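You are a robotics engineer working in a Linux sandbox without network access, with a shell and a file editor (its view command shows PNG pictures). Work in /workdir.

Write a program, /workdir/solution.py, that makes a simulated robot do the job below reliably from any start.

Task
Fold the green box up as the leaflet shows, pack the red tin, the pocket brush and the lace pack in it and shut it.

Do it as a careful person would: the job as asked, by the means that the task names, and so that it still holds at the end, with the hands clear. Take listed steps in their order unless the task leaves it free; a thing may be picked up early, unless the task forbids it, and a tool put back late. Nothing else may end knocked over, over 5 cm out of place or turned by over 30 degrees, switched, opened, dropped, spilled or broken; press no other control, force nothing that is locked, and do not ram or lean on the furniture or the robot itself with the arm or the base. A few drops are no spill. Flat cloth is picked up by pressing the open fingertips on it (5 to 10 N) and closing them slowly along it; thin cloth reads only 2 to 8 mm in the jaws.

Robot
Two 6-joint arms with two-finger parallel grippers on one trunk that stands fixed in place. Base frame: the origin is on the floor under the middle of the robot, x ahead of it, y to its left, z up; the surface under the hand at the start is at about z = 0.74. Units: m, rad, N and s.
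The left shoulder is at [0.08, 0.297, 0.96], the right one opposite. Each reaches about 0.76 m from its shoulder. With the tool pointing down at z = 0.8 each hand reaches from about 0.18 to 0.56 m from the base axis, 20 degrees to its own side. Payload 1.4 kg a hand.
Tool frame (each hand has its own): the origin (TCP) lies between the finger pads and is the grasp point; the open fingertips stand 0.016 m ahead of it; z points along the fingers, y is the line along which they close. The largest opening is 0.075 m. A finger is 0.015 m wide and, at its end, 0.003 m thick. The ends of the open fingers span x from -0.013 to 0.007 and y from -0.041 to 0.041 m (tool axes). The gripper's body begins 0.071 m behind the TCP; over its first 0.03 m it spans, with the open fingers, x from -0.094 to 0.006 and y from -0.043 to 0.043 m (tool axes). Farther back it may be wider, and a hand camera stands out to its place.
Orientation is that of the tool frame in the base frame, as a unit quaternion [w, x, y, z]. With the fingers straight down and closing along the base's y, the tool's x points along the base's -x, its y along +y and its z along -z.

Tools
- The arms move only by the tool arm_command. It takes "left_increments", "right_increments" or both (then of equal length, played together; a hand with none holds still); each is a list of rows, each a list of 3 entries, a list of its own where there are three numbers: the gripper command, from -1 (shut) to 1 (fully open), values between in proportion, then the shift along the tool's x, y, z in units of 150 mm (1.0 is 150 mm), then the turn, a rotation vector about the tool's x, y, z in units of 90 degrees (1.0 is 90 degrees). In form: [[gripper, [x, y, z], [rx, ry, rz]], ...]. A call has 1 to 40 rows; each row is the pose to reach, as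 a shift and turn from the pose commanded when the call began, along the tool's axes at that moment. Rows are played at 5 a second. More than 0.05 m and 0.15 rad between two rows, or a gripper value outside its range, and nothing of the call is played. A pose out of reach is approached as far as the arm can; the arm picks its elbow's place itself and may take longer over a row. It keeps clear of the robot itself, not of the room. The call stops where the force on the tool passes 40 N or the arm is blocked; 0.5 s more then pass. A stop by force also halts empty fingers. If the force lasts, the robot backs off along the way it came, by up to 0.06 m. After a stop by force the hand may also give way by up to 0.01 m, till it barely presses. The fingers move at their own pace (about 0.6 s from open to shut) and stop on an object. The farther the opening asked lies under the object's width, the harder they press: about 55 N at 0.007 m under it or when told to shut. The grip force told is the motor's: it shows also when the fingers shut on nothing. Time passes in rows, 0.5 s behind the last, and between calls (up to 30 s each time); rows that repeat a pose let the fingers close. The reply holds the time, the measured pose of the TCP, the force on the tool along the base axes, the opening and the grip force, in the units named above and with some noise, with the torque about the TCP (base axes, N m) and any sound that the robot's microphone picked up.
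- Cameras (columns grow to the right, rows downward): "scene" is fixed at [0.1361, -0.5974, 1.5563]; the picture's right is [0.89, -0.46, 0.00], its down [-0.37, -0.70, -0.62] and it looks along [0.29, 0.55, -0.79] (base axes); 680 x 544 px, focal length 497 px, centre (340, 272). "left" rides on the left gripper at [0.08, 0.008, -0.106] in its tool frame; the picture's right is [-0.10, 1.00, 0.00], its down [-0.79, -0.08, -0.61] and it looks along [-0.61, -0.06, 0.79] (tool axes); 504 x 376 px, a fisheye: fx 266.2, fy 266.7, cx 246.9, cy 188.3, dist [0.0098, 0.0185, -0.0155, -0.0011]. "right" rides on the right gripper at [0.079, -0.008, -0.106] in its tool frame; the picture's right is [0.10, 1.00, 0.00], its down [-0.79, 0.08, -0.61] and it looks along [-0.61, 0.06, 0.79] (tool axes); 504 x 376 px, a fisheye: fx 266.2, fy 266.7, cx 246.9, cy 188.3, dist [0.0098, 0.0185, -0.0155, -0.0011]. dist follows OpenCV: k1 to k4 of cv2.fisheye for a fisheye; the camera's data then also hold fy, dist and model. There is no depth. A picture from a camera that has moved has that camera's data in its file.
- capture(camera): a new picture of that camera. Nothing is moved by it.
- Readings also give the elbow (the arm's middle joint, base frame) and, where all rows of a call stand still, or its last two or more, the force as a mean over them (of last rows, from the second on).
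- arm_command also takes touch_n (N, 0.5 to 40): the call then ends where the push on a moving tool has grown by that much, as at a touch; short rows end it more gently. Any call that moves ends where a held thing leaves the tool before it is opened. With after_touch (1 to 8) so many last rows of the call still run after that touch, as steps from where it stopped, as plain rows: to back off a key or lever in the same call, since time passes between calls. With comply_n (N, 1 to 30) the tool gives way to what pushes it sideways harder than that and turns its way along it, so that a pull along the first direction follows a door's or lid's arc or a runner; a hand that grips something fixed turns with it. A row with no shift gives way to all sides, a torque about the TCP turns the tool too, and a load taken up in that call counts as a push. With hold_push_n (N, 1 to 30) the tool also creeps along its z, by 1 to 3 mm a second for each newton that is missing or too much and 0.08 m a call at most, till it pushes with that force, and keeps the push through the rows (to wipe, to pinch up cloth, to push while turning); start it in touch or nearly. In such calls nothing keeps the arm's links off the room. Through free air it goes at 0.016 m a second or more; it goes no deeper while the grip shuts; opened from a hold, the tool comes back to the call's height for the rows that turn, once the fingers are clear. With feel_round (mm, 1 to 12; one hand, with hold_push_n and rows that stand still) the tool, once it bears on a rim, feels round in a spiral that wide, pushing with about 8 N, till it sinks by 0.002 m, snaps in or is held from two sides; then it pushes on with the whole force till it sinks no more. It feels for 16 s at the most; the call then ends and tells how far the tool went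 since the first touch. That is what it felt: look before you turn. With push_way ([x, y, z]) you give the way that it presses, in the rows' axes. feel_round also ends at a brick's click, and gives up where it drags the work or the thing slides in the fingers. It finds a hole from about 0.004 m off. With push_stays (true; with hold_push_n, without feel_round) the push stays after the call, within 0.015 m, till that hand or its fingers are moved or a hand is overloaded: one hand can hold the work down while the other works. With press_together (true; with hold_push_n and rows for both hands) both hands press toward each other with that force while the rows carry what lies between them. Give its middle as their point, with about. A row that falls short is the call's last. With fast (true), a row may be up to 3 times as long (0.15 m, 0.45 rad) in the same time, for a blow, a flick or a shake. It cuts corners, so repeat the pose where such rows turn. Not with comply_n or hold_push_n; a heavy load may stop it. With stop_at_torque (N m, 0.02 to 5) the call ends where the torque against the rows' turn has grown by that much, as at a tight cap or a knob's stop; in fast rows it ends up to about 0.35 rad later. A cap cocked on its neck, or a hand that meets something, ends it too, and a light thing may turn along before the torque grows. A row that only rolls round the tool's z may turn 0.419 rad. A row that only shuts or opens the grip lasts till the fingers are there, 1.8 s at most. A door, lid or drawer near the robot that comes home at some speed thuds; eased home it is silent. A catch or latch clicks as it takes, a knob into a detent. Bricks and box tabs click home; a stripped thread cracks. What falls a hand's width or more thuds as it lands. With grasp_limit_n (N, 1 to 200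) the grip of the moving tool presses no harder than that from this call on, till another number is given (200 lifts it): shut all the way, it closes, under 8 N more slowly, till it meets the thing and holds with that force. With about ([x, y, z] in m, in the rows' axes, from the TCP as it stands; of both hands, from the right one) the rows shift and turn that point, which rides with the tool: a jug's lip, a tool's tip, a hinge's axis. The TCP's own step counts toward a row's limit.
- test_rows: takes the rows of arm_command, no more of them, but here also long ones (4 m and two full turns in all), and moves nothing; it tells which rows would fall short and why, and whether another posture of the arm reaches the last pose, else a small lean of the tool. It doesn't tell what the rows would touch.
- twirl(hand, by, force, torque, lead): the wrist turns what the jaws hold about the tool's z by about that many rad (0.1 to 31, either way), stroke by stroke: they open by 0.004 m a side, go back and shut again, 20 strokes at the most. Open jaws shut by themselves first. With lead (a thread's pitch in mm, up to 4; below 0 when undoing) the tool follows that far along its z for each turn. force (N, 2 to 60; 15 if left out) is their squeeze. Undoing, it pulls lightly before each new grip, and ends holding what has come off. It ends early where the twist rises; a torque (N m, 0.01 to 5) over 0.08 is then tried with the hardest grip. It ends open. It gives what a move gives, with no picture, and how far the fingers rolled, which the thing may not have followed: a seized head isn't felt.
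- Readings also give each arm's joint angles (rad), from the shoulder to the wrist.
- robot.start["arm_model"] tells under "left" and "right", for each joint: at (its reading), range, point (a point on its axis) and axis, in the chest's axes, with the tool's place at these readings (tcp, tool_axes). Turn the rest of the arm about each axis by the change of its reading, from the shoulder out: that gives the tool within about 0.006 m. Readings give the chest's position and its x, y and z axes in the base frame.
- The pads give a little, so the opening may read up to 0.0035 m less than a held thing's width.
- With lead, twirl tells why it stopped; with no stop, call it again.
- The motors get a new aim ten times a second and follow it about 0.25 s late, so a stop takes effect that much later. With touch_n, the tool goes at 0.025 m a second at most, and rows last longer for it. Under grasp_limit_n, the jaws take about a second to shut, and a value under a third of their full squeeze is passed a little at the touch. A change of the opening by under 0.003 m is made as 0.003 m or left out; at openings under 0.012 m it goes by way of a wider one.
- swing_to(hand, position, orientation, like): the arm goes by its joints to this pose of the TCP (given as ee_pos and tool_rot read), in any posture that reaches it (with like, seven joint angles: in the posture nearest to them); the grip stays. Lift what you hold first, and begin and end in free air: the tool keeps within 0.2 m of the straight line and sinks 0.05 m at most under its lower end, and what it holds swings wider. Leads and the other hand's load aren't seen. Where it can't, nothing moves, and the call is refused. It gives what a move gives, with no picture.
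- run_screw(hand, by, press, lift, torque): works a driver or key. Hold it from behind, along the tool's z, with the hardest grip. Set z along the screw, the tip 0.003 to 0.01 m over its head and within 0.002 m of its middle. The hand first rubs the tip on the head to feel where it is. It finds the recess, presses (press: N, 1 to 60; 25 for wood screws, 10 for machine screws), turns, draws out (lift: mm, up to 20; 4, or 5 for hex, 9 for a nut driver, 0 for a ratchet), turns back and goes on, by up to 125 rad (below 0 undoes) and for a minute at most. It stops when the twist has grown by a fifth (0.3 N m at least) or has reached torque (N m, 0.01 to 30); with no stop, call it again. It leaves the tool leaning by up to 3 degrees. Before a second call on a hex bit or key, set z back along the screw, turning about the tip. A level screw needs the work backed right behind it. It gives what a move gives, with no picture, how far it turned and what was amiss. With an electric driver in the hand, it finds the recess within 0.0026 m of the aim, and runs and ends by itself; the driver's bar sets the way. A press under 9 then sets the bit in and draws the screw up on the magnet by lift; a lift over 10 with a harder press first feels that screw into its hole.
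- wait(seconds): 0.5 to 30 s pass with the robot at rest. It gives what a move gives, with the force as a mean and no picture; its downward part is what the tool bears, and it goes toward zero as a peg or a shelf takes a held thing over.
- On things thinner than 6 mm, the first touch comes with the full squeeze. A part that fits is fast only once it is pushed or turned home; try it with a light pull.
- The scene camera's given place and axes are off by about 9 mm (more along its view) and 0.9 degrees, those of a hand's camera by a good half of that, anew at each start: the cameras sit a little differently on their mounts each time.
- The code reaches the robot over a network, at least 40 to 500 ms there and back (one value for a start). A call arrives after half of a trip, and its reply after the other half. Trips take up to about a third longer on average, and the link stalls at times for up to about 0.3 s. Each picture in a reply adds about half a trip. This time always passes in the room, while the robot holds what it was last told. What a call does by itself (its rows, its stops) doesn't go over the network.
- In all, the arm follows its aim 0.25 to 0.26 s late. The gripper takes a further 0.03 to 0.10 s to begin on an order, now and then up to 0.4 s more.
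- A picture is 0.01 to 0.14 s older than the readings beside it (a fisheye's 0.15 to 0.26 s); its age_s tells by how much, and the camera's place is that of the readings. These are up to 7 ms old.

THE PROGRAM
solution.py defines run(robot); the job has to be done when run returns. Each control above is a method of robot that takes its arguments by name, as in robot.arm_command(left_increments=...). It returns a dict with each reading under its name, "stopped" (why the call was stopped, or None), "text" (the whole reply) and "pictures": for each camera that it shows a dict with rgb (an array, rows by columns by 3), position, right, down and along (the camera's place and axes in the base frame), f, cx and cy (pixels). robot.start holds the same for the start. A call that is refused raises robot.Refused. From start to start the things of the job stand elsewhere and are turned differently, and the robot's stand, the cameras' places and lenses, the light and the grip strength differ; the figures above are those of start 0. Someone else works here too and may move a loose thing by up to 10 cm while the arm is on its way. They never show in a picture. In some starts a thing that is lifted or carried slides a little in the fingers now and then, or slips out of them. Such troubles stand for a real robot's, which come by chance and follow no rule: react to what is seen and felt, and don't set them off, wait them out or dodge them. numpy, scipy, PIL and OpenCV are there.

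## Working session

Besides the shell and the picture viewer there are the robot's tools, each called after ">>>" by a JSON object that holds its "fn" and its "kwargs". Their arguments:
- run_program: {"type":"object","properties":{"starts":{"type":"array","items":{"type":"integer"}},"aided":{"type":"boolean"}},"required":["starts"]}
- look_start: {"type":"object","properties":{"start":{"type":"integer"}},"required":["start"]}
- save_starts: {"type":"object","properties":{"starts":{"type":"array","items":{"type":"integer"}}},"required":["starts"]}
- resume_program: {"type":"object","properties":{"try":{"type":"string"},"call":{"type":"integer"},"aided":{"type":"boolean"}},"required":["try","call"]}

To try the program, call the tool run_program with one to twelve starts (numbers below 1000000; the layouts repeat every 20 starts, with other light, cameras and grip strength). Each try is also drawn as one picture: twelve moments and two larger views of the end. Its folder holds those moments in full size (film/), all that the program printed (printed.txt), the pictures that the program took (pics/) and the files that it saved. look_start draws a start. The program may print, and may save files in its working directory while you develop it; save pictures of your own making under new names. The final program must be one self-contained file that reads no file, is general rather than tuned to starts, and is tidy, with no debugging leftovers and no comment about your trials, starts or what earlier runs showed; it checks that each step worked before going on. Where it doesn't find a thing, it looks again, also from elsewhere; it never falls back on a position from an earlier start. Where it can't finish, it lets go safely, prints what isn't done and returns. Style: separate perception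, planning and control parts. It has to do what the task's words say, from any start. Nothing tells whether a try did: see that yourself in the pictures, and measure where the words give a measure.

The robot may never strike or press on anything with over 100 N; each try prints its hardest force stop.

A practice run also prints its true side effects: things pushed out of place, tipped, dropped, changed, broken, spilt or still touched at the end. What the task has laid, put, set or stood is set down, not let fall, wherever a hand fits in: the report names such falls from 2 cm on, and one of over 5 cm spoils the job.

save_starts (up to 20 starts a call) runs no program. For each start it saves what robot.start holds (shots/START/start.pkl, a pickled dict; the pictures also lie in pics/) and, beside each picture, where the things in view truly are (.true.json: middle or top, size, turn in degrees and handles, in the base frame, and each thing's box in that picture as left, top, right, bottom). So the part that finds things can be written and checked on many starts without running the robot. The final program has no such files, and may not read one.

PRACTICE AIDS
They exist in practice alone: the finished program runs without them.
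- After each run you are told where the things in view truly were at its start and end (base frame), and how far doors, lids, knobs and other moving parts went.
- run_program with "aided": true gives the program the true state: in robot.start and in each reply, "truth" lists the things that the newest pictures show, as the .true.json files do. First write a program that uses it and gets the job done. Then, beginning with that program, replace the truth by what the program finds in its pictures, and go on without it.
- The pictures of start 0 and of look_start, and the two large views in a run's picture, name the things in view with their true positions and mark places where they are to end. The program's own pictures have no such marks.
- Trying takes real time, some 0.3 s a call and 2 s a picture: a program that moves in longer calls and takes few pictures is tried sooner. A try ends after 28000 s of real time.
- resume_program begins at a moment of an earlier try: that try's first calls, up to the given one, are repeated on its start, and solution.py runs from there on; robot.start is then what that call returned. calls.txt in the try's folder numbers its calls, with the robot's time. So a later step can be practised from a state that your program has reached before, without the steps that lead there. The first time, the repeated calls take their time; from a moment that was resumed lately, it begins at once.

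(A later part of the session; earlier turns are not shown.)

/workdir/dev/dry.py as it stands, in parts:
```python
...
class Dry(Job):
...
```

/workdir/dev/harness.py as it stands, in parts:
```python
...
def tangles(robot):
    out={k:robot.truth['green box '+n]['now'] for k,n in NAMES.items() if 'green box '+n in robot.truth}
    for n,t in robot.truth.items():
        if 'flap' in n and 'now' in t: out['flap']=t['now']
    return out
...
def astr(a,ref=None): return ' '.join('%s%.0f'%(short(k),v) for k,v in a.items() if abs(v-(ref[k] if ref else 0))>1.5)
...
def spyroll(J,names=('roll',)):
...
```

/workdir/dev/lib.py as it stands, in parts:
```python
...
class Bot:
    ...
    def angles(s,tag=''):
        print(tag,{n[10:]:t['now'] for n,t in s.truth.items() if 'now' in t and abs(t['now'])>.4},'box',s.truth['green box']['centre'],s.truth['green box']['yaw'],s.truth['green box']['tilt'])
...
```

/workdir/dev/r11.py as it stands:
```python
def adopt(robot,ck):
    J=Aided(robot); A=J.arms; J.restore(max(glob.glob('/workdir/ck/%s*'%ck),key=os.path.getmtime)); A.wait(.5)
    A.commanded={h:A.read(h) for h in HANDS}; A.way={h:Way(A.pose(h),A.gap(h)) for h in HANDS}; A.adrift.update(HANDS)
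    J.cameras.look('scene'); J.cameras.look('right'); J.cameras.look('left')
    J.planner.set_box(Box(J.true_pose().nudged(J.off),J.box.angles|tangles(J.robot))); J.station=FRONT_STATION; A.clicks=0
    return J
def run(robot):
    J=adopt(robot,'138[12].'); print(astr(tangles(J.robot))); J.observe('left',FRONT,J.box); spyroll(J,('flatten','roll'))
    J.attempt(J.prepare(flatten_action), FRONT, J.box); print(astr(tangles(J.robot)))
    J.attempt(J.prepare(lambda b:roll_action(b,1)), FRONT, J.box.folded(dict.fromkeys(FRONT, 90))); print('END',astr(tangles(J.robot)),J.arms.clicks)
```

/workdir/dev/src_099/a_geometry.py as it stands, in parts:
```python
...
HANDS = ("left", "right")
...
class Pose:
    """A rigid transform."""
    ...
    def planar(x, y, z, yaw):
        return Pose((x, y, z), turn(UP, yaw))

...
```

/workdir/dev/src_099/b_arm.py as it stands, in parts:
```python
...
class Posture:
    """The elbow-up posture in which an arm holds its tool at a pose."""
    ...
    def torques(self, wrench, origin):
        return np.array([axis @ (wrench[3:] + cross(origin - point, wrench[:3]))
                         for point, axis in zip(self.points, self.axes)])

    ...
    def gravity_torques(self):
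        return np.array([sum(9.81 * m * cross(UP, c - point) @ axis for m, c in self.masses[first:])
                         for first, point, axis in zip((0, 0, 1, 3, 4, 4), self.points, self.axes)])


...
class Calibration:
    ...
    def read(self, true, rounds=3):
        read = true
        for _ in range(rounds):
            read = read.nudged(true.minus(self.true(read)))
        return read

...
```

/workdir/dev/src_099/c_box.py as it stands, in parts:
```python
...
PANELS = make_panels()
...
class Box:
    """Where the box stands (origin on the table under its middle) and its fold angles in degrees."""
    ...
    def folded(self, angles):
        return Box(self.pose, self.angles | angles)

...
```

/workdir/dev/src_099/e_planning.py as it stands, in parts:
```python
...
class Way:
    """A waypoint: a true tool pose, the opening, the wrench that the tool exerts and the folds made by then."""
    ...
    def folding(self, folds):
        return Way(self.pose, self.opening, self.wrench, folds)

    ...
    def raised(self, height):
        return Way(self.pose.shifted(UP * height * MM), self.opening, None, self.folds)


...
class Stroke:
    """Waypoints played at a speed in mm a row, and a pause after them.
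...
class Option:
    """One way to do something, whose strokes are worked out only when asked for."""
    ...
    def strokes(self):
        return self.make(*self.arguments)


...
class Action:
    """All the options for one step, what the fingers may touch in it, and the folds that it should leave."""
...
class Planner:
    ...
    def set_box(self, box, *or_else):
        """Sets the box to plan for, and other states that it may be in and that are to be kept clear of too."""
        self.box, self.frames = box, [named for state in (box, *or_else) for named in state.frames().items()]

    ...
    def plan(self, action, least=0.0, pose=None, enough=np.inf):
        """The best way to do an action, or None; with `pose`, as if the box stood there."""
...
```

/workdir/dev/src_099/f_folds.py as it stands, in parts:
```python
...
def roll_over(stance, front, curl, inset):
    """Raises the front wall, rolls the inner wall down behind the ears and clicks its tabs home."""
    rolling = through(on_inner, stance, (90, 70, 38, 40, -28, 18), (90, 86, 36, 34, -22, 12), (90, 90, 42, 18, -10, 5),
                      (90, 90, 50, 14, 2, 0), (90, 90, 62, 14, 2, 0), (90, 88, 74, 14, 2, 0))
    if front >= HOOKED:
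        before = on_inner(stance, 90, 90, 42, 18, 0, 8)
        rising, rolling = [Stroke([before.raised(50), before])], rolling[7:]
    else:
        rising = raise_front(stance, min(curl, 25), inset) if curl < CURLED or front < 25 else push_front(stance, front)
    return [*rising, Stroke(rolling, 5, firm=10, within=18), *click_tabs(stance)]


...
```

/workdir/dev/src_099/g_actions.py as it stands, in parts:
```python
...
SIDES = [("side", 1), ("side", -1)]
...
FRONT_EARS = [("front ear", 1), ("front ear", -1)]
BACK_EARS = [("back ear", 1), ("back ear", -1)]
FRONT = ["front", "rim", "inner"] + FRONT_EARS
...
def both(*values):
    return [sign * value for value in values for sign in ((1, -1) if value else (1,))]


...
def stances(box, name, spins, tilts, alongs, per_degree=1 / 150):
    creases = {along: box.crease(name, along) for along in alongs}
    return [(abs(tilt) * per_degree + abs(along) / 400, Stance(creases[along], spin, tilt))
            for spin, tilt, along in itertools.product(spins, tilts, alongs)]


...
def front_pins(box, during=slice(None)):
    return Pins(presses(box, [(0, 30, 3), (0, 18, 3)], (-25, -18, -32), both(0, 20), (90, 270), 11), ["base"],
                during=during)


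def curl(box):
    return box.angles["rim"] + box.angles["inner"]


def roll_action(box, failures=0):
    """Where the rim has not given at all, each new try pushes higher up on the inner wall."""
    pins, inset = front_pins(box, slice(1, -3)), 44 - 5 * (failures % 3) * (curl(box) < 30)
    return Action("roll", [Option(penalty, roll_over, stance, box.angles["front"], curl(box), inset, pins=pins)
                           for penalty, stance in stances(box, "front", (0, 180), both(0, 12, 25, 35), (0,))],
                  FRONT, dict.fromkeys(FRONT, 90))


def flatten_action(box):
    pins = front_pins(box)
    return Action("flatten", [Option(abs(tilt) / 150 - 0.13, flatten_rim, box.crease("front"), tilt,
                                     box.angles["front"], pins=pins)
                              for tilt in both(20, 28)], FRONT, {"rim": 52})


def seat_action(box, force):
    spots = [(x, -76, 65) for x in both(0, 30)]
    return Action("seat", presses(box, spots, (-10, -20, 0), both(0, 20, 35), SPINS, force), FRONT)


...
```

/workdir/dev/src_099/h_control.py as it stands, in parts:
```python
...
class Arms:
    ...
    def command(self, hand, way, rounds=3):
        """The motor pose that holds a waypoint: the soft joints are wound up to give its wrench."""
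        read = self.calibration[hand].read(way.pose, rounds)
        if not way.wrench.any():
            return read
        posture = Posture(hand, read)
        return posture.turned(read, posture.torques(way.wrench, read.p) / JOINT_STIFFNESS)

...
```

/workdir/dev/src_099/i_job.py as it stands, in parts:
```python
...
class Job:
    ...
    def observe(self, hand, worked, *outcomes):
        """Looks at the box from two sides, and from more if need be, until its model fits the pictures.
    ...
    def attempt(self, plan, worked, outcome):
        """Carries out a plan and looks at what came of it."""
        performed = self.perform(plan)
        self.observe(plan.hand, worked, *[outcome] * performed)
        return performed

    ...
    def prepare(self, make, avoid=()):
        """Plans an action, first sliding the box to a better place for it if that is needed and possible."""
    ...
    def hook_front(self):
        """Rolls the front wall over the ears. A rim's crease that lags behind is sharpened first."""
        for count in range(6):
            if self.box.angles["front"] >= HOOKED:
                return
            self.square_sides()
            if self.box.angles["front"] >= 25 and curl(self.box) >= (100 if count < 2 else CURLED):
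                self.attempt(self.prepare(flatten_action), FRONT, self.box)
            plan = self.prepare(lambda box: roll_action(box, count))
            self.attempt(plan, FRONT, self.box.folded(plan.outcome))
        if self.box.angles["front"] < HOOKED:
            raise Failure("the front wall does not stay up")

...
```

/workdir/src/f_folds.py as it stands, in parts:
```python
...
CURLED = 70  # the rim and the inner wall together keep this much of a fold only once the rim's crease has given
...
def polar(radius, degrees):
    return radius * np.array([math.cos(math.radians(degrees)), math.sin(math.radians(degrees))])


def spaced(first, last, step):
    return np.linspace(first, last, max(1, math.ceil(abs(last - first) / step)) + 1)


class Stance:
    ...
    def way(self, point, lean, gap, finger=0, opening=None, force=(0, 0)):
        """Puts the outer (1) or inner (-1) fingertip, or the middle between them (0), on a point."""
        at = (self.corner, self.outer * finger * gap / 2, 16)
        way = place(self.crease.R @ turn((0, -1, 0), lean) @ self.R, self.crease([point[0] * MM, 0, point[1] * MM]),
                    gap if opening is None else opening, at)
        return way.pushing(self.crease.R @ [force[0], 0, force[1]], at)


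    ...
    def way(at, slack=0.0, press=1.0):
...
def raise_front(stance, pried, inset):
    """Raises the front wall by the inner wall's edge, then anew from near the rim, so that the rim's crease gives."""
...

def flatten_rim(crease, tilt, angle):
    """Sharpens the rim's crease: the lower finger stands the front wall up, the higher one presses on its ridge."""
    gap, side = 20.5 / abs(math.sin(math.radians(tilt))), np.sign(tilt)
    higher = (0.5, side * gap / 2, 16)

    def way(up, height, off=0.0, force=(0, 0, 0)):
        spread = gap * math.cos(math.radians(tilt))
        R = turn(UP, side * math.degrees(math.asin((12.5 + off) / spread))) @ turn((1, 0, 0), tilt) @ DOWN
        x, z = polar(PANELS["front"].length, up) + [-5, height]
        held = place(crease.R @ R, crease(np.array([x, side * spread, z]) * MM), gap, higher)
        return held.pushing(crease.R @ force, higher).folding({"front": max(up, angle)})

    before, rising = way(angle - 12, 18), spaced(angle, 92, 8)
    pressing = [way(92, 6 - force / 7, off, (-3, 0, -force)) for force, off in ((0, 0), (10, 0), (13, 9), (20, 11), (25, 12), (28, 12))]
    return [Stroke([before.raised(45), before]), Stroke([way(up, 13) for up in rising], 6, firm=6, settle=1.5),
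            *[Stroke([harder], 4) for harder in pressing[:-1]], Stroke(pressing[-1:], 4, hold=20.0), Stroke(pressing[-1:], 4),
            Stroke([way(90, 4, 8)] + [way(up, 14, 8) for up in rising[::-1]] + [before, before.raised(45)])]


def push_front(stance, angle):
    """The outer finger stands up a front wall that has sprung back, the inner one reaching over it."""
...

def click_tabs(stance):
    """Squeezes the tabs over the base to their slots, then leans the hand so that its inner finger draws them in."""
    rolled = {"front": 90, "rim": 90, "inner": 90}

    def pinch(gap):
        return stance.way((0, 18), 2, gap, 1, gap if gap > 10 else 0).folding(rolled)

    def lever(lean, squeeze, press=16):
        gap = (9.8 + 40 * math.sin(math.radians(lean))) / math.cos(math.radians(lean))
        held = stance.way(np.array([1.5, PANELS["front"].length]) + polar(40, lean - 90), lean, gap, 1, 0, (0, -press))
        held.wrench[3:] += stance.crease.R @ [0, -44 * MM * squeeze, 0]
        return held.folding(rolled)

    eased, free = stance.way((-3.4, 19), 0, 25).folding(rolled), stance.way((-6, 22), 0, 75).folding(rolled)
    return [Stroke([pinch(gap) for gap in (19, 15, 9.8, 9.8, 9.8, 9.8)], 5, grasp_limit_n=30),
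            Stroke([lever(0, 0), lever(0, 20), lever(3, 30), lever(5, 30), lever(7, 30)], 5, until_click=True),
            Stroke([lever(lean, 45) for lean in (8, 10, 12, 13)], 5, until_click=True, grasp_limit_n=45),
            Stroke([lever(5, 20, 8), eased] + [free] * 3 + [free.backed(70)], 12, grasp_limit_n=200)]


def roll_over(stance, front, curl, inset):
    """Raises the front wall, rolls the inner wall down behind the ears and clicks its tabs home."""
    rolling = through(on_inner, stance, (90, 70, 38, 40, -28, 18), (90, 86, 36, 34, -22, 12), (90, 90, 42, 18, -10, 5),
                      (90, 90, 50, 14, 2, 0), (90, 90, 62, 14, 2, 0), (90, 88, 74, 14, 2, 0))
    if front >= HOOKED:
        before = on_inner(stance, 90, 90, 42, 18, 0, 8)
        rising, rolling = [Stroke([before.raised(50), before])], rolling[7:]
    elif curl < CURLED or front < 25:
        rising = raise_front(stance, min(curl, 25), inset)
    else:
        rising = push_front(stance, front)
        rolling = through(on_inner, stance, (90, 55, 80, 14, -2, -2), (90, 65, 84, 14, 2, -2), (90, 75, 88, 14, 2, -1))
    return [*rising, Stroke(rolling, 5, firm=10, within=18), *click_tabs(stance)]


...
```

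>>> {"fn": "resume_program", "kwargs": {"try": "099_start219", "call": 587, "aided": true}}

```text
start 219: the program ran to its end; ended at 1620 s after 86 calls; force stops 0; side effects: none; picture: runs/107_start219/film.png
truly, at the start (base frame, m): green box middle [0.313, -0.161, 0.741], turned -167.0 degrees; red tin middle [0.386, 0.136, 0.757], turned 92.0 degrees; green box inside top [0.313, -0.163, 0.743], turned -167.0 degrees; pocket brush middle [0.301, 0.133, 0.758], turned 92.0 degrees; lace pack middle [0.221, 0.131, 0.756], turned 92.0 degrees; goods board middle [0.311, 0.134, 0.744], turned 92.0 degrees; green box front wall middle [0.289, -0.053, 0.741], turned to -0.0 degrees (shut 90.0, open 0.0); green box wall top middle [0.282, -0.021, 0.741], turned to -0.0 degrees (shut 90.0, open 0.0); green box inner wall middle [0.275, 0.01, 0.741], turned to -0.0 degrees (shut 90.0, open 0.0); green box left side middle [0.431, -0.135, 0.741], turned to 0.0 degrees (shut 90.0, open 0.0); green box right side middle [0.195, -0.187, 0.741], turned to -0.0 degrees (shut 90.0, open 0.0); green box left front ear middle [0.407, -0.03, 0.741], turned to -0.0 degrees (shut 90.0, open 0.0); green box right front ear middle [0.172, -0.082, 0.741], turned to -0.0 degrees (shut 90.0, open 0.0); green box back wall middle [0.337, -0.269, 0.741], turned to -0.0 degrees (shut 90.0, open 0.0); green box left back ear middle [0.454, -0.24, 0.741], turned to 0.0 degrees (shut 90.0, open 0.0); green box right back ear middle [0.219, -0.292, 0.741], turned to 0.0 degrees (shut 90.0, open 0.0)
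truly, at the end (base frame, m): green box middle [0.435, -0.119, 0.742], turned 145.0 degrees; red tin middle [0.386, 0.136, 0.757], turned 92.0 degrees; green box inside top [0.434, -0.121, 0.743], turned 145.0 degrees; pocket brush middle [0.301, 0.133, 0.758], turned 92.0 degrees; lace pack middle [0.221, 0.131, 0.756], turned 92.0 degrees; green box inner wall middle [0.49, -0.042, 0.799], turned to 75.0 degrees (shut 90.0, open 0.0); green box wall top middle [0.505, -0.02, 0.787], turned to 41.5 degrees (shut 90.0, open 0.0); green box left front ear middle [0.531, -0.09, 0.77], turned to 89.3 degrees (shut 90.0, open 0.0); green box left side middle [0.51, -0.172, 0.771], turned to 91.4 degrees (shut 90.0, open 0.0); green box front wall middle [0.494, -0.036, 0.763], turned to 46.8 degrees (shut 90.0, open 0.0); green box right front ear middle [0.43, -0.018, 0.771], turned to 86.5 degrees (shut 90.0, open 0.0); green box right side middle [0.36, -0.067, 0.771], turned to 89.6 degrees (shut 90.0, open 0.0); green box left back ear middle [0.44, -0.219, 0.77], turned to 88.9 degrees (shut 90.0, open 0.0); green box right back ear middle [0.339, -0.148, 0.771], turned to 88.3 degrees (shut 90.0, open 0.0); green box back wall middle [0.372, -0.21, 0.742], turned to 0.0 degrees (shut 90.0, open 0.0); leaflet middle [0.703, -0.18, 0.873], turned -98.0 degrees
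truly, parts that move: green box front wall turns from 90 (shut) to 0 (open) degrees: -0 at the start, -0 to 90.4 on the way, 46.8 at the end; green box wall top turns from 90 (shut) to 0 (open) degrees: -0 at the start, -0 to 71.8 on the way, 41.5 at the end; green box inner wall turns from 90 (shut) to 0 (open) degrees: -0 at the start, -0 to 75 on the way, 75 at the end; green box left side turns from 90 (shut) to 0 (open) degrees: 0 at the start, 0 to 91.4 on the way, 91.4 at the end; green box right side turns from 90 (shut) to 0 (open) degrees: -0 at the start, -0 to 89.7 on the way, 89.6 at the end; green box left front ear turns from 90 (shut) to 0 (open) degrees: -0 at the start, -0 to 90 on the way, 89.3 at the end; green box right front ear turns from 90 (shut) to 0 (open) degrees: -0 at the start, -0 to 90 on the way, 86.5 at the end; green box back wall turns from 90 (shut) to 0 (open) degrees: -0 at the start, -0 to -0 on the way, 0 at the end
fr52 ri35 in75 s+90 fe+87 be+88 s-91 fe-89 be-89
fr47 ri42 in75 s+90 fe+86 be+88 s-91 fe-89 be-89
```

```bash
cd /workdir && cp dev/solution_099.py solution.py; cat runs/107_start219/log.txt | sed -E 's/ +/ /g; s/\.( |\])/\1/g' | cut -c1-170
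```

```text
581 t1490 o56 pry r r0.74 p0.39#18 ~1: ri30 in80 be+90 | v5 0.85 at (435,-105,147) d [ 4 -3] 0.5
7 [ 9 -3 51] [ -3 -39 72] want [ 5 50] [-7 71] e [-1 1 1] F [ 2 -7 -1] fr85 ri35 in75 box [-0 -1] 0
8 [ 8 -3 51] [ -5 -39 72] want [ 5 50] [-7 71] e [-1 1 1] F [ 2 -7 -0] fr87 ri35 in75 box [-0 -1] 0
9 [ 7 -3 50] [ -6 -39 71] want [ 5 50] [-7 71] e [-2 1 1] F [ 2 -0 1] fr88 ri35 in75 box [-0 -1] 0
10 [ 6 -3 51] [ -7 -39 72] want [ 5 50] [-7 71] e [-2 0 1] F [ 2 -4 -1] fr89 ri35 in75 box [-0 -1] 0
11 [ 4 -3 49] [ -9 -39 70] want [ 5 43] [-7 64] e [-2 0 1] F [4 0 2] fr90 ri35 in75 box [-0 -1] 0
12 [ 5 1 40] [ -9 -36 60] want [ 5 42] [-7 63] e [0 0 0] F [ 2 -2 12] fr90 ri40 in75 box [-0 -1] 0
13 [14 -2 38] [ -9 -35 58] want [15 41] [-7 62] e [0 0 0] F [ 3 4 12] fr90 ri48 in75 box [-0 -1] 0
14 [15 -2 35] [-10 -34 54] want [17 40] [-8 61] e [0 0 0] F [ 2 2 20] fr90 ri59 in75 box [-0 -1] 0
15 [16 -1 31] [-10 -32 50] want [18 40] [-8 61] e [0 0 0] F [ 1 0 23] fr90 ri65 in75 box [-0 -1] 0
16 [17 1 25] [-10 -30 44] want [18 39] [-8 60] e [0 0 0] F [ 1 -1 26] fr90 ri66 in75 box [-0 -1] 0
17 [17 1 24] [ -9 -30 43] want [18 39] [-8 60] e [0 0 0] F [ 2 0 25] fr90 ri72 in75 box [-0 -1] 0
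18 [50 -1 76] [ 38 -38 96] want [51 81] [ 38 101] e [0 0 0] F [ 1 -5 -1] fr47 ri42 in75 box [-0 -1] 0
640 t1620 o59 flatten l r0.91 p0.06#3 pin ~0 ~1: fr49 ri23 in95 TRUE ri42 in75 | v5 0.87 at (437,-104,147) d [-1 -2] -0.0
```

```bash
cd /workdir && sed -n 1,58p src/b_arm.py; grep -h "flatten" runs/0[6-9]*/log.txt | cut -c1-150 | tail -20; cat > dev/q7.py <<'E'
import sys; sys.argv=sys.argv[:1]
exec(open('/workdir/dev/dry.py').read())
J=Dry(19)
ang=dict.fromkeys(SIDES+FRONT_EARS+BACK_EARS,90)|{'front':52,'rim':35,'inner':75}
for pose in [(0.435,-.105,147),(0.37,-0.08,170),(0.377,-0.044,161),(0.379,-0.184,7),(0.367,-0.139,194)]:
    box=Box(Pose.planar(pose[0],pose[1],.74,pose[2])).folded(ang); P=J.planner; P.set_box(box); print(pose)
    A=flatten_action(box)
    for k,o in enumerate(A.options):
        for h in HANDS:
            p=P.plan(Action('f',[o],FRONT,hands=[h]),0.05)
            if p:
                w=o.strokes[-2].ways[-1]; c=J.arms.command(h,w); r=J.arms.command(h,Way(w.pose,w.opening)); po=Posture(h,r)
                print('  ',k,h,'%.2f'%p.rating,'windup %.0f'%(1000*np.linalg.norm(c.p-r.p)),po.torques(w.wrench,r.p),po.gravity_torques())
E
python3 dev/q7.py
```

```text
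# =============================================================================
# Arm model
# =============================================================================

ARM_BASE = {"left": np.array([0.06, 0.3, 0.96]), "right": np.array([0.06, -0.3, 0.96])}
UPPER_ARM, FOREARM, WRIST_LINK = 0.264, 0.2522, 0.074
WRIST_IN_TOOL = np.array([-0.044, 0.0, -0.1663])
JOINT_STIFFNESS = np.array([70.0, 80.0, 75.0, 10.0, 9.5, 10.0])
MAX_GAP = 0.075
TIP_AHEAD = 0.016


class Posture:
    """The elbow-up posture in which an arm holds its tool at a pose."""

    def __init__(self, hand, pose):
        base, x, z = ARM_BASE[hand], pose.R[:, 0], pose.R[:, 2]
        wrist = pose(WRIST_IN_TOOL)
        heading = math.atan2(wrist[1] - base[1], wrist[0] - base[0])
        out = np.array([math.cos(heading), math.sin(heading), 0.0])
        side = np.array([-out[1], out[0], 0.0])
        swing = math.asin(max(-1.0, min(1.0, z @ side)))
        pitch = math.atan2(z @ out, z[2]) % (2 * math.pi)
        link = math.sin(pitch) * out + math.cos(pitch) * UP
        back = math.cos(pitch) * out - math.sin(pitch) * UP
        roll = math.atan2(cross(back, x) @ z, back @ x)
        shoulder, knuckle = base + 0.02 * out, wrist - WRIST_LINK * link
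        r, height = (knuckle - shoulder) @ out, knuckle[2] - shoulder[2]
        span = math.hypot(r, height)
        bend = math.acos(max(-1.0, min(1.0, (span ** 2 - UPPER_ARM ** 2 - FOREARM ** 2) / (2 * UPPER_ARM * FOREARM))))
        lift = math.atan2(r, height) - math.atan2(FOREARM * math.sin(bend), UPPER_ARM + FOREARM * math.cos(bend))
        elbow = shoulder + UPPER_ARM * (math.sin(lift) * out + math.cos(lift) * UP)
        nod = pitch - lift - bend - 0.24
        self.joints = np.array([heading, lift, bend + 0.24, nod, swing, roll])
        self.points = [base, shoulder, elbow, knuckle, wrist, wrist]
        self.axes = [UP, side, side, side, back, z]
        self.margin = min((UPPER_ARM + FOREARM - 0.004 - span) * 10, 2.814 - bend, 1.536 - abs(nod),
                          1.536 - abs(swing), 2.059 - abs(roll), 2.059 - lift, lift + 1.536)
        self.masses = [(1.5, (shoulder + elbow) / 2), (1.0, (elbow + knuckle) / 2), (0.45, knuckle), (0.4, wrist),
                       (0.7, wrist + 0.07 * z)]

    def torques(self, wrench, origin):
        return np.array([axis @ (wrench[3:] + cross(origin - point, wrench[:3]))
                         for point, axis in zip(self.points, self.axes)])

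    def stiffness(self, point):
        """The force that it takes to hold a point of the tool off its place, per metre."""
        jacobian = np.array([cross(axis, point - origin) for origin, axis in zip(self.points, self.axes)])
        return np.linalg.inv(jacobian.T @ (jacobian / JOINT_STIFFNESS[:, None]) + np.eye(3) / 2000)

    def turned(self, pose, changes):
        for point, axis, change in list(zip(self.points, self.axes, changes))[::-1]:
            pose = Pose.hinge(point, axis * change) @ pose
        return pose

    def gravity_torques(self):
        return np.array([sum(9.81 * m * cross(UP, c - point) @ axis for m, c in self.masses[first:])
                         for first, point, axis in zip((0, 0, 1, 3, 4, 4), self.points, self.axes)])
711 t1382 o56 flatten l r1.00 p0.06#3 pin ~1 ~0: fr43 ri40 in70 fe+85 | v5 0.82 at (349,-142,163) d [-1  0] -0.0
712 t1373 o56 flatten l r0.92 p0.06#3 pin ~1 ~1: fr49 in73 | v5 0.82 at (340,-168,163) d [ 1 28] -0.5
712 t1375 o56 flatten l r1.00 p0.06#3 pin ~1 ~0: fr48 in72 | v5 0.84 at (337,-167,164) d [ 4 27] 0.3
558 t1223 o55 flatten l r0.90 p0.00#1 pin ~1 ~MOVED: fr53 ri-13 in29 TRUE ri1 in15 | v4 0.81 at (363,-120,167) d [ 0 37] -2.7
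666 t1466 o65 flatten l r0.89 p0.00#1 pin ~1 ~1: fr11 ri68 in24 s-86 TRUE fr23 ri2 in88 | v3 0.78 at (369,-77,170) d [-1 -1] -0.1
(0.435, -0.105, 147)
   1 left 0.27 windup 194 [-1.8 16.   9.4  2.4 -1.7  0.5] [ 0.  13.1  5.4  0.4 -0.1 -0. ]
   3 left 1.00 windup 190 [-1.7 15.4  9.   2.1 -2.3  0.6] [ 0.  12.9  5.4  0.5 -0.1 -0. ]
(0.37, -0.08, 170)
   1 left 0.85 windup 178 [-1.3 13.1  8.6  3.  -0.8  0.5] [ 0.   9.5  4.6  0.4 -0.  -0. ]
   3 left 1.00 windup 183 [-1.2 12.6  8.3  3.2 -1.4  0.6] [ 0.   9.   4.4  0.6 -0.1  0. ]
(0.377, -0.044, 161)
   1 left 0.43 windup 171 [-1.4 13.1  8.5  2.7 -1.3  0.5] [ 0.   9.8  4.7  0.4 -0.   0. ]
   3 left 0.45 windup 169 [-1.4 12.5  8.1  2.6 -2.   0.6] [ 0.   9.5  4.5  0.5 -0.1  0. ]
(0.379, -0.184, 7)
   0 right 0.38 windup 130 [ 1.2 10.1  7.3  1.9  2.  -0.5] [ 0.   7.6  4.1  0.3  0.1 -0. ]
   1 right 0.27 windup 64 [ 0.8  7.   3.  -2.8  1.2  0.5] [ 0.   8.5  3.7 -0.4  0.   0. ]
   2 right 1.00 windup 117 [ 1.1  9.5  6.5  1.3  2.6 -0.6] [ 0.   7.6  4.   0.3  0.2 -0. ]
   3 right 0.14 windup 75 [ 0.9  7.4  2.9 -3.   1.6  0.6] [ 0.   9.   3.6 -0.6  0.1 -0. ]
(0.367, -0.139, 194)
```

```bash
cd /workdir && cp dev/src_099/*.py src/ && python3 - <<'E'
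p='src/f_folds.py'; s=open(p).read()
a=s.index('def flatten_rim'); b=s.index('def click_tabs')
s=s[:a]+'''def unroll(stance, front, rim, inner):
    """Reaches into a curled front wall that has sprung back, sweeps it outward and presses it flat again."""
    def inside(up, over, down, off=0.0, force=0.0):
        slope = up + over + down
        edge = sum(map(polar, (PANELS[name].length for name in ("front", "rim", "inner")), (up, up + over, slope)))
        tip = edge - polar(14, min(slope, 90)) + polar(3 + off, min(slope, 90) + 90)
        return stance.way(tip, 0, 0, force=(0, -force)).folding({"front": up, "rim": over, "inner": down})

    before, flat = inside(front, rim, inner, 16), inside(0, 0, 0)
    lowering = [inside(up, rim, inner) for up in spaced(front, 0, 12)]
    opening = [inside(0, rim * share, inner * share) for share in spaced(1, 0, 0.125)[1:]]
    return [Stroke([before.raised(40), before]), Stroke(lowering + opening + [inside(0, 0, 0, 0, 8)], 8, hold=10.0),
            Stroke([flat, flat.raised(110)])]


'''+s[b:]
s=s.replace("rising = raise_front(stance, min(curl, 25), inset) if curl < CURLED or front < 25 else push_front(stance, front)","rising = raise_front(stance, min(curl, 25), inset)")
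open(p,'w').write(s)
p='src/g_actions.py'; s=open(p).read()
a=s.index('def flatten_action'); b=s.index('def seat_action')
s=s[:a]+'''def unroll_action(box):
    pins = front_pins(box)
    return Action("unroll", [Option(penalty, unroll, stance, *(box.angles[name] for name in FRONT[:3]), pins=pins)
                             for penalty, stance in stances(box, "front", (0, 180), both(0, 12, 25, 35), (0,))],
                  FRONT, {"front": 22, "rim": 12, "inner": 25})


'''+s[b:]
open(p,'w').write(s)
p='src/i_job.py'; s=open(p).read()
s=s.replace('''            if self.box.angles["front"] >= 25 and curl(self.box) >= (100 if count < 2 else CURLED):
                self.attempt(self.prepare(flatten_action), FRONT, self.box)
''','''            if curl(self.box) >= CURLED:
                plan = self.prepare(unroll_action)
                self.attempt(plan, FRONT, self.box.folded(plan.outcome))
''').replace("A rim's crease that lags behind is sharpened first.","One that has sprung back curled is opened out first.")
open(p,'w').write(s)
s=open('dev/r11.py').read()
s=s[:s.index('def run(')]+'''
def run(robot):
    J=adopt(robot,'138[12].'); print(astr(tangles(J.robot))); J.observe('left',FRONT,J.box); spyroll(J,('unroll','roll'))
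    plan=J.prepare(unroll_action); J.attempt(plan, FRONT, J.box.folded(plan.outcome)); print(astr(tangles(J.robot)))
    J.attempt(J.prepare(lambda b:roll_action(b,1)), FRONT, J.box.folded(dict.fromkeys(FRONT, 90))); print('END',astr(tangles(J.robot)),J.arms.clicks)
'''
open('dev/r15.py','w').write(s)
E
sh dev/mk.sh r15
```

```text
(no output)
```

>>> {"fn": "resume_program", "kwargs": {"try": "099_start219", "call": 587, "aided": true}}

```text
start 219: the program ran to its end; ended at 1889 s after 223 calls; force stops 0; side effects: none; picture: runs/108_start219/film.png
truly, at the start (base frame, m): green box middle [0.313, -0.161, 0.741], turned -167.0 degrees; red tin middle [0.386, 0.136, 0.757], turned 92.0 degrees; green box inside top [0.313, -0.163, 0.743], turned -167.0 degrees; pocket brush middle [0.301, 0.133, 0.758], turned 92.0 degrees; lace pack middle [0.221, 0.131, 0.756], turned 92.0 degrees; goods board middle [0.311, 0.134, 0.744], turned 92.0 degrees; green box front wall middle [0.289, -0.053, 0.741], turned to -0.0 degrees (shut 90.0, open 0.0); green box wall top middle [0.282, -0.021, 0.741], turned to -0.0 degrees (shut 90.0, open 0.0); green box inner wall middle [0.275, 0.01, 0.741], turned to -0.0 degrees (shut 90.0, open 0.0); green box left side middle [0.431, -0.135, 0.741], turned to 0.0 degrees (shut 90.0, open 0.0); green box right side middle [0.195, -0.187, 0.741], turned to -0.0 degrees (shut 90.0, open 0.0); green box left front ear middle [0.407, -0.03, 0.741], turned to -0.0 degrees (shut 90.0, open 0.0); green box right front ear middle [0.172, -0.082, 0.741], turned to -0.0 degrees (shut 90.0, open 0.0); green box back wall middle [0.337, -0.269, 0.741], turned to -0.0 degrees (shut 90.0, open 0.0); green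 box left back ear middle [0.454, -0.24, 0.741], turned to 0.0 degrees (shut 90.0, open 0.0); green box right back ear middle [0.219, -0.292, 0.741], turned to 0.0 degrees (shut 90.0, open 0.0)
truly, at the end (base frame, m): green box middle [0.402, -0.1, 0.742], turned 153.0 degrees; red tin middle [0.386, 0.136, 0.757], turned 92.0 degrees; green box inside top [0.401, -0.101, 0.743], turned 153.0 degrees; pocket brush middle [0.301, 0.133, 0.758], turned 92.0 degrees; lace pack middle [0.221, 0.131, 0.756], turned 92.0 degrees; green box left front ear middle [0.492, -0.057, 0.77], turned to 89.0 degrees (shut 90.0, open 0.0); green box right front ear middle [0.382, 0.0, 0.771], turned to 85.6 degrees (shut 90.0, open 0.0); green box inner wall middle [0.475, 0.046, 0.778], turned to 14.5 degrees (shut 90.0, open 0.0); green box front wall middle [0.451, -0.001, 0.747], turned to 11.5 degrees (shut 90.0, open 0.0); green box wall top middle [0.465, 0.027, 0.755], turned to 21.8 degrees (shut 90.0, open 0.0); green box left side middle [0.483, -0.141, 0.771], turned to 90.0 degrees (shut 90.0, open 0.0); green box right side middle [0.319, -0.058, 0.771], turned to 88.8 degrees (shut 90.0, open 0.0); green box left back ear middle [0.422, -0.198, 0.77], turned to 88.9 degrees (shut 90.0, open 0.0); green box right back ear middle [0.31, -0.142, 0.771], turned to 88.3 degrees (shut 90.0, open 0.0); green box back wall middle [0.352, -0.199, 0.741], turned to -0.0 degrees (shut 90.0, open 0.0); goods board middle [0.311, 0.134, 0.744], turned 92.0 degrees
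truly, parts that move: green box front wall turns from 90 (shut) to 0 (open) degrees: -0 at the start, -0 to 52 on the way, 11.5 at the end; green box wall top turns from 90 (shut) to 0 (open) degrees: -0 at the start, -0 to 34.9 on the way, 21.8 at the end; green box inner wall turns from 90 (shut) to 0 (open) degrees: -0 at the start, -9.8 to 74.9 on the way, 14.5 at the end; green box left side turns from 90 (shut) to 0 (open) degrees: 0 at the start, 0 to 91.4 on the way, 90 at the end; green box right side turns from 90 (shut) to 0 (open) degrees: -0 at the start, -0 to 89.8 on the way, 88.8 at the end; green box left front ear turns from 90 (shut) to 0 (open) degrees: -0 at the start, -0 to 89.2 on the way, 89 at the end; green box right front ear turns from 90 (shut) to 0 (open) degrees: -0 at the start, -0 to 87.2 on the way, 85.6 at the end; green box back wall turns from 90 (shut) to 0 (open) degrees: -0 at the start, -0.3 to -0 on the way, -0 at the end
fr52 ri35 in75 s+90 fe+87 be+88 s-91 fe-89 be-89
fr11 ri19 in9 s+89 fe+86 be+88 s-91 fe-89 be-89
END fr12 ri22 in14 s+89 fe+86 be+88 s-90 fe-89 be-89 0
```

```bash
cd /workdir && cp dev/solution_099.py solution.py; cat runs/108_start219/log.txt | sed -E 's/ +/ /g; s/\.( |\])/\1/g' | cut -c1-170
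```

```text
581 t1490 o56 pry r r0.74 p0.39#18 ~1: fr54 ri25 in87 TRUE ri35 in75 | v5 0.86 at (435,-105,147) d [ 4 -3] 0.5
597 t1548 o58 drag r r0.94 p0.00#0 ~2: TRUE ri35 in74 | v3 0.92 at (359,-121,185) d [-4 1] -1.0
1 tip [-39 60] lag [-3 4] g0 e [0 0] F1 fr51 ri35 in74 s+89 s-91 box [-1 0] 0
2 tip [103 3] lag [-4 -1] g0 e [0 0] F8 fr-0 ri9 in-10 s+89 s-91 box [-1 0] 0
3 tip [105 112] lag [-2 -2] g0 e [0 0] F4 fr11 ri19 in9 s+89 s-91 box [-1 0] 0
632 t1666 o61 unroll l r0.43 p0.08#2 pin ~1 ~2: fr13 ri-2 in28 fe+86 TRUE ri19 in9 | v5 0.89 at (360,-121,185) d [-1 0] 0.0
648 t1724 o63 drag r r1.00 p0.01#75 ~1: TRUE ri19 in9 | v3 0.87 at (398,-100,155) d [2 0] 0.9
1 tip [128 6] lag [1 1] g0 e [0 0] F8 fr12 ri19 in9 s+89 s-90 box [-1 -0] 0
2 tip [117 3] lag [ 2 -2] g0 e [0 0] F9 fr12 ri19 in9 s+89 s-90 box [-1 -0] 0
3 tip [105 30] lag [-0 -2] g0 e [-0 0] F2 fr12 ri19 in9 s+89 s-90 box [-1 -0] 0
4 tip [89 53] lag [-1 -2] g0 e [-0 1] F7 fr19 ri22 in15 s+89 s-90 box [-1 -0] 0
5 tip [69 71] lag [ 1 -2] g0 e [0 1] F8 fr28 ri25 in22 s+89 s-90 box [-1 -0] 0
6 tip [53 84] lag [0 0] g0 e [0 1] F5 fr37 ri27 in26 s+89 s-90 box [-1 -0] 0
7 tip [38 91] lag [ 2 -0] g0 e [-0 1] F2 fr41 ri30 in33 s+89 s-90 box [-1 -0] 0
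8 tip [18 97] lag [0 2] g0 e [-0 1] F2 fr45 ri33 in41 s+89 s-90 box [-1 -0] 0
9 tip [ 6 98] lag [0 1] g0 e [-0 1] F4 fr51 ri34 in43 s+89 s-90 box [-1 -0] 0
10 tip [-11 98] lag [-4 1] g0 e [-1 1] F6 fr22 ri27 in25 s+89 s-90 box [-1 -0] 0
11 tip [-20 101] lag [-1 5] g0 e [-0 1] F8 fr22 ri27 in25 s+89 s-90 box [-1 -0] 0
12 tip [95 44] lag [-1 5] g0 e [-0 -0] F6 fr7 ri22 in15 s+89 s-90 box [-1 -0] 0
13 tip [85 38] lag [ 1 -1] g0 e [0 0] F3 fr7 ri22 in14 s+89 s-90 box [-1 -0] 0
14 tip [70 49] lag [ 1 -4] g0 e [-0 0] F1 fr11 ri22 in14 s+89 s-90 box [-1 -0] 0
15 tip [49 64] lag [-2 -0] g12 e [-0 1] F4 fr11 ri22 in14 s+89 s-90 box [-1 -0] 0
16 tip [39 74] lag [0 2] g19 e [0 1] F3 fr11 ri22 in14 s+89 s-90 box [-1 -0] 0
17 tip [25 79] lag [1 1] g28 e [0 1] F3 fr11 ri22 in14 s+89 s-90 box [-1 -0] 0
18 tip [10 80] lag [ 1 -0] g36 e [0 1] F4 fr11 ri22 in14 s+89 s-90 box [-1 -0] 0
19 tip [-5 82] lag [-0 1] g43 e [0 1] F4 fr11 ri22 in14 s+89 s-90 box [-1 -0] 0
20 tip [-11 80] lag [-0 4] g46 e [0 1] F1 fr11 ri22 in14 s+89 s-90 box [-1 -0] 0
21 tip [-15 78] lag [-0 5] g46 e [-0 -0] F1 fr11 ri22 in14 s+89 s-90 box [-1 -0] 0
22 tip [-19 70] lag [-0 1] g46 e [-0 -1] F1 fr11 ri22 in14 s+89 s-90 box [-1 -0] 0
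23 tip [-20 63] lag [ 1 -2] g46 e [-0 -1] F5 fr11 ri22 in14 s+89 s-90 box [-1 -0] 0
24 tip [-20 55] lag [ 1 -2] g38 e [-0 -1] F7 fr11 ri22 in14 s+89 s-90 box [-1 -0] 0
25 tip [-24 53] lag [-0 -2] g38 e [-0 -1] F8 fr11 ri22 in14 s+89 s-90 box [-1 -0] 0
26 tip [-25 53] lag [-1 1] g35 e [-0 -0] F2 fr11 ri22 in14 s+89 s-90 box [-1 -0] 0
27 tip [-25 50] lag [1 1] g35 e [-0 -0] F6 fr11 ri22 in14 s+89 s-90 box [-1 -0] 0
28 tip [-29 44] lag [ 0 -0] g35 e [-0 -1] F3 fr11 ri22 in14 s+89 s-90 box [-1 -0] 0
29 tip [-33 40] lag [-1 0] g35 e [-0 -1] F3 fr11 ri22 in14 s+89 s-90 box [-1 -0] 0
30 tip [-36 34] lag [-0 -1] g38 e [-0 -1] F3 fr11 ri22 in14 s+89 s-90 box [-1 -0] 0
31 tip [-36 33] lag [-1 0] g38 e [-0 -1] F5 fr11 ri22 in14 s+89 s-90 box [-1 -0] 0
32 tip [-35 30] lag [-0 0] g38 e [-0 -1] F4 fr11 ri22 in14 s+89 s-90 box [-1 -0] 0
33 tip [-34 28] lag [ 0 -0] g38 e [-0 -1] F10 fr11 ri22 in14 s+89 s-90 box [-1 -0] 0
34 tip [-33 25] lag [-1 -1] g35 e [-0 -0] F2 fr11 ri22 in14 s+89 s-90 box [-1 -0] 0
35 tip [-30 23] lag [-0 -1] g32 e [-0 -0] F3 fr11 ri22 in14 s+89 s-90 box [-1 -0] 0
36 tip [-28 22] lag [-0 -1] g32 e [ 0 -0] F1 fr11 ri22 in14 s+89 s-90 box [-1 -0] 0
37 tip [-26 22] lag [-1 1] g28 e [ 0 -0] F2 fr11 ri22 in14 s+89 s-90 box [-1 -0] 0
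38 tip [-23 21] lag [-0 1] g25 e [ 0 -0] F2 fr11 ri22 in14 s+89 s-90 box [-1 -0] 0
39 tip [-21 19] lag [ 0 -0] g25 e [ 0 -0] F5 fr11 ri22 in14 s+89 s-90 box [-1 -0] 0
40 tip [-6 16] lag [-1 -3] g0 e [ 0 -0] F4 fr11 ri22 in14 s+89 s-90 box [-1 -0] 0
41 tip [-0 1] lag [ 3 -19] g0 e [0 0] F10 fr12 ri22 in14 s+89 s-90 box [-1 -2] 0
42 tip [1 1] lag [ 4 -19] g0 e [0 0] F12 fr12 ri22 in14 s+89 s-90 box [-1 -2] 0
43 tip [3 1] lag [ 5 -18] g0 e [0 0] F11 fr12 ri22 in14 s+89 s-90 box [-1 -3] 0
44 tip [4 1] lag [ 5 -18] g0 e [0 0] F10 fr12 ri22 in14 s+89 s-90 box [-0 -4] 0
45 tip [3 1] lag [ 4 -18] g0 e [0 0] F11 fr12 ri22 in14 s+89 s-90 box [-0 -4] 0
46 tip [18 1] lag [ 19 -17] g0 e [0 0] F9 fr12 ri22 in14 s+89 s-90 box [ 1 -16] 0
47 tip [20 1] lag [ 20 -18] g0 e [0 0] F11 fr12 ri22 in14 s+89 s-90 box [ 2 -18] 0
48 tip [20 1] lag [ 20 -17] g0 e [0 0] F10 fr12 ri22 in14 s+89 s-90 box [ 2 -18] 0
49 tip [20 1] lag [ 19 -17] g0 e [0 0] F10 fr12 ri22 in14 s+89 s-90 box [ 3 -19] 0
50 tip [-42 85] lag [ 1 -7] g75 e [0 0] F1 fr12 ri22 in14 s+89 s-90 box [ 1 -14] 0
777 t1889 o66 roll l r0.65 p0.08#2 pin ~1 ~2: ri-4 in38 TRUE ri22 in14 | v5 0.87 at (402,-87,155) d [ 2 -13] 0.2
```

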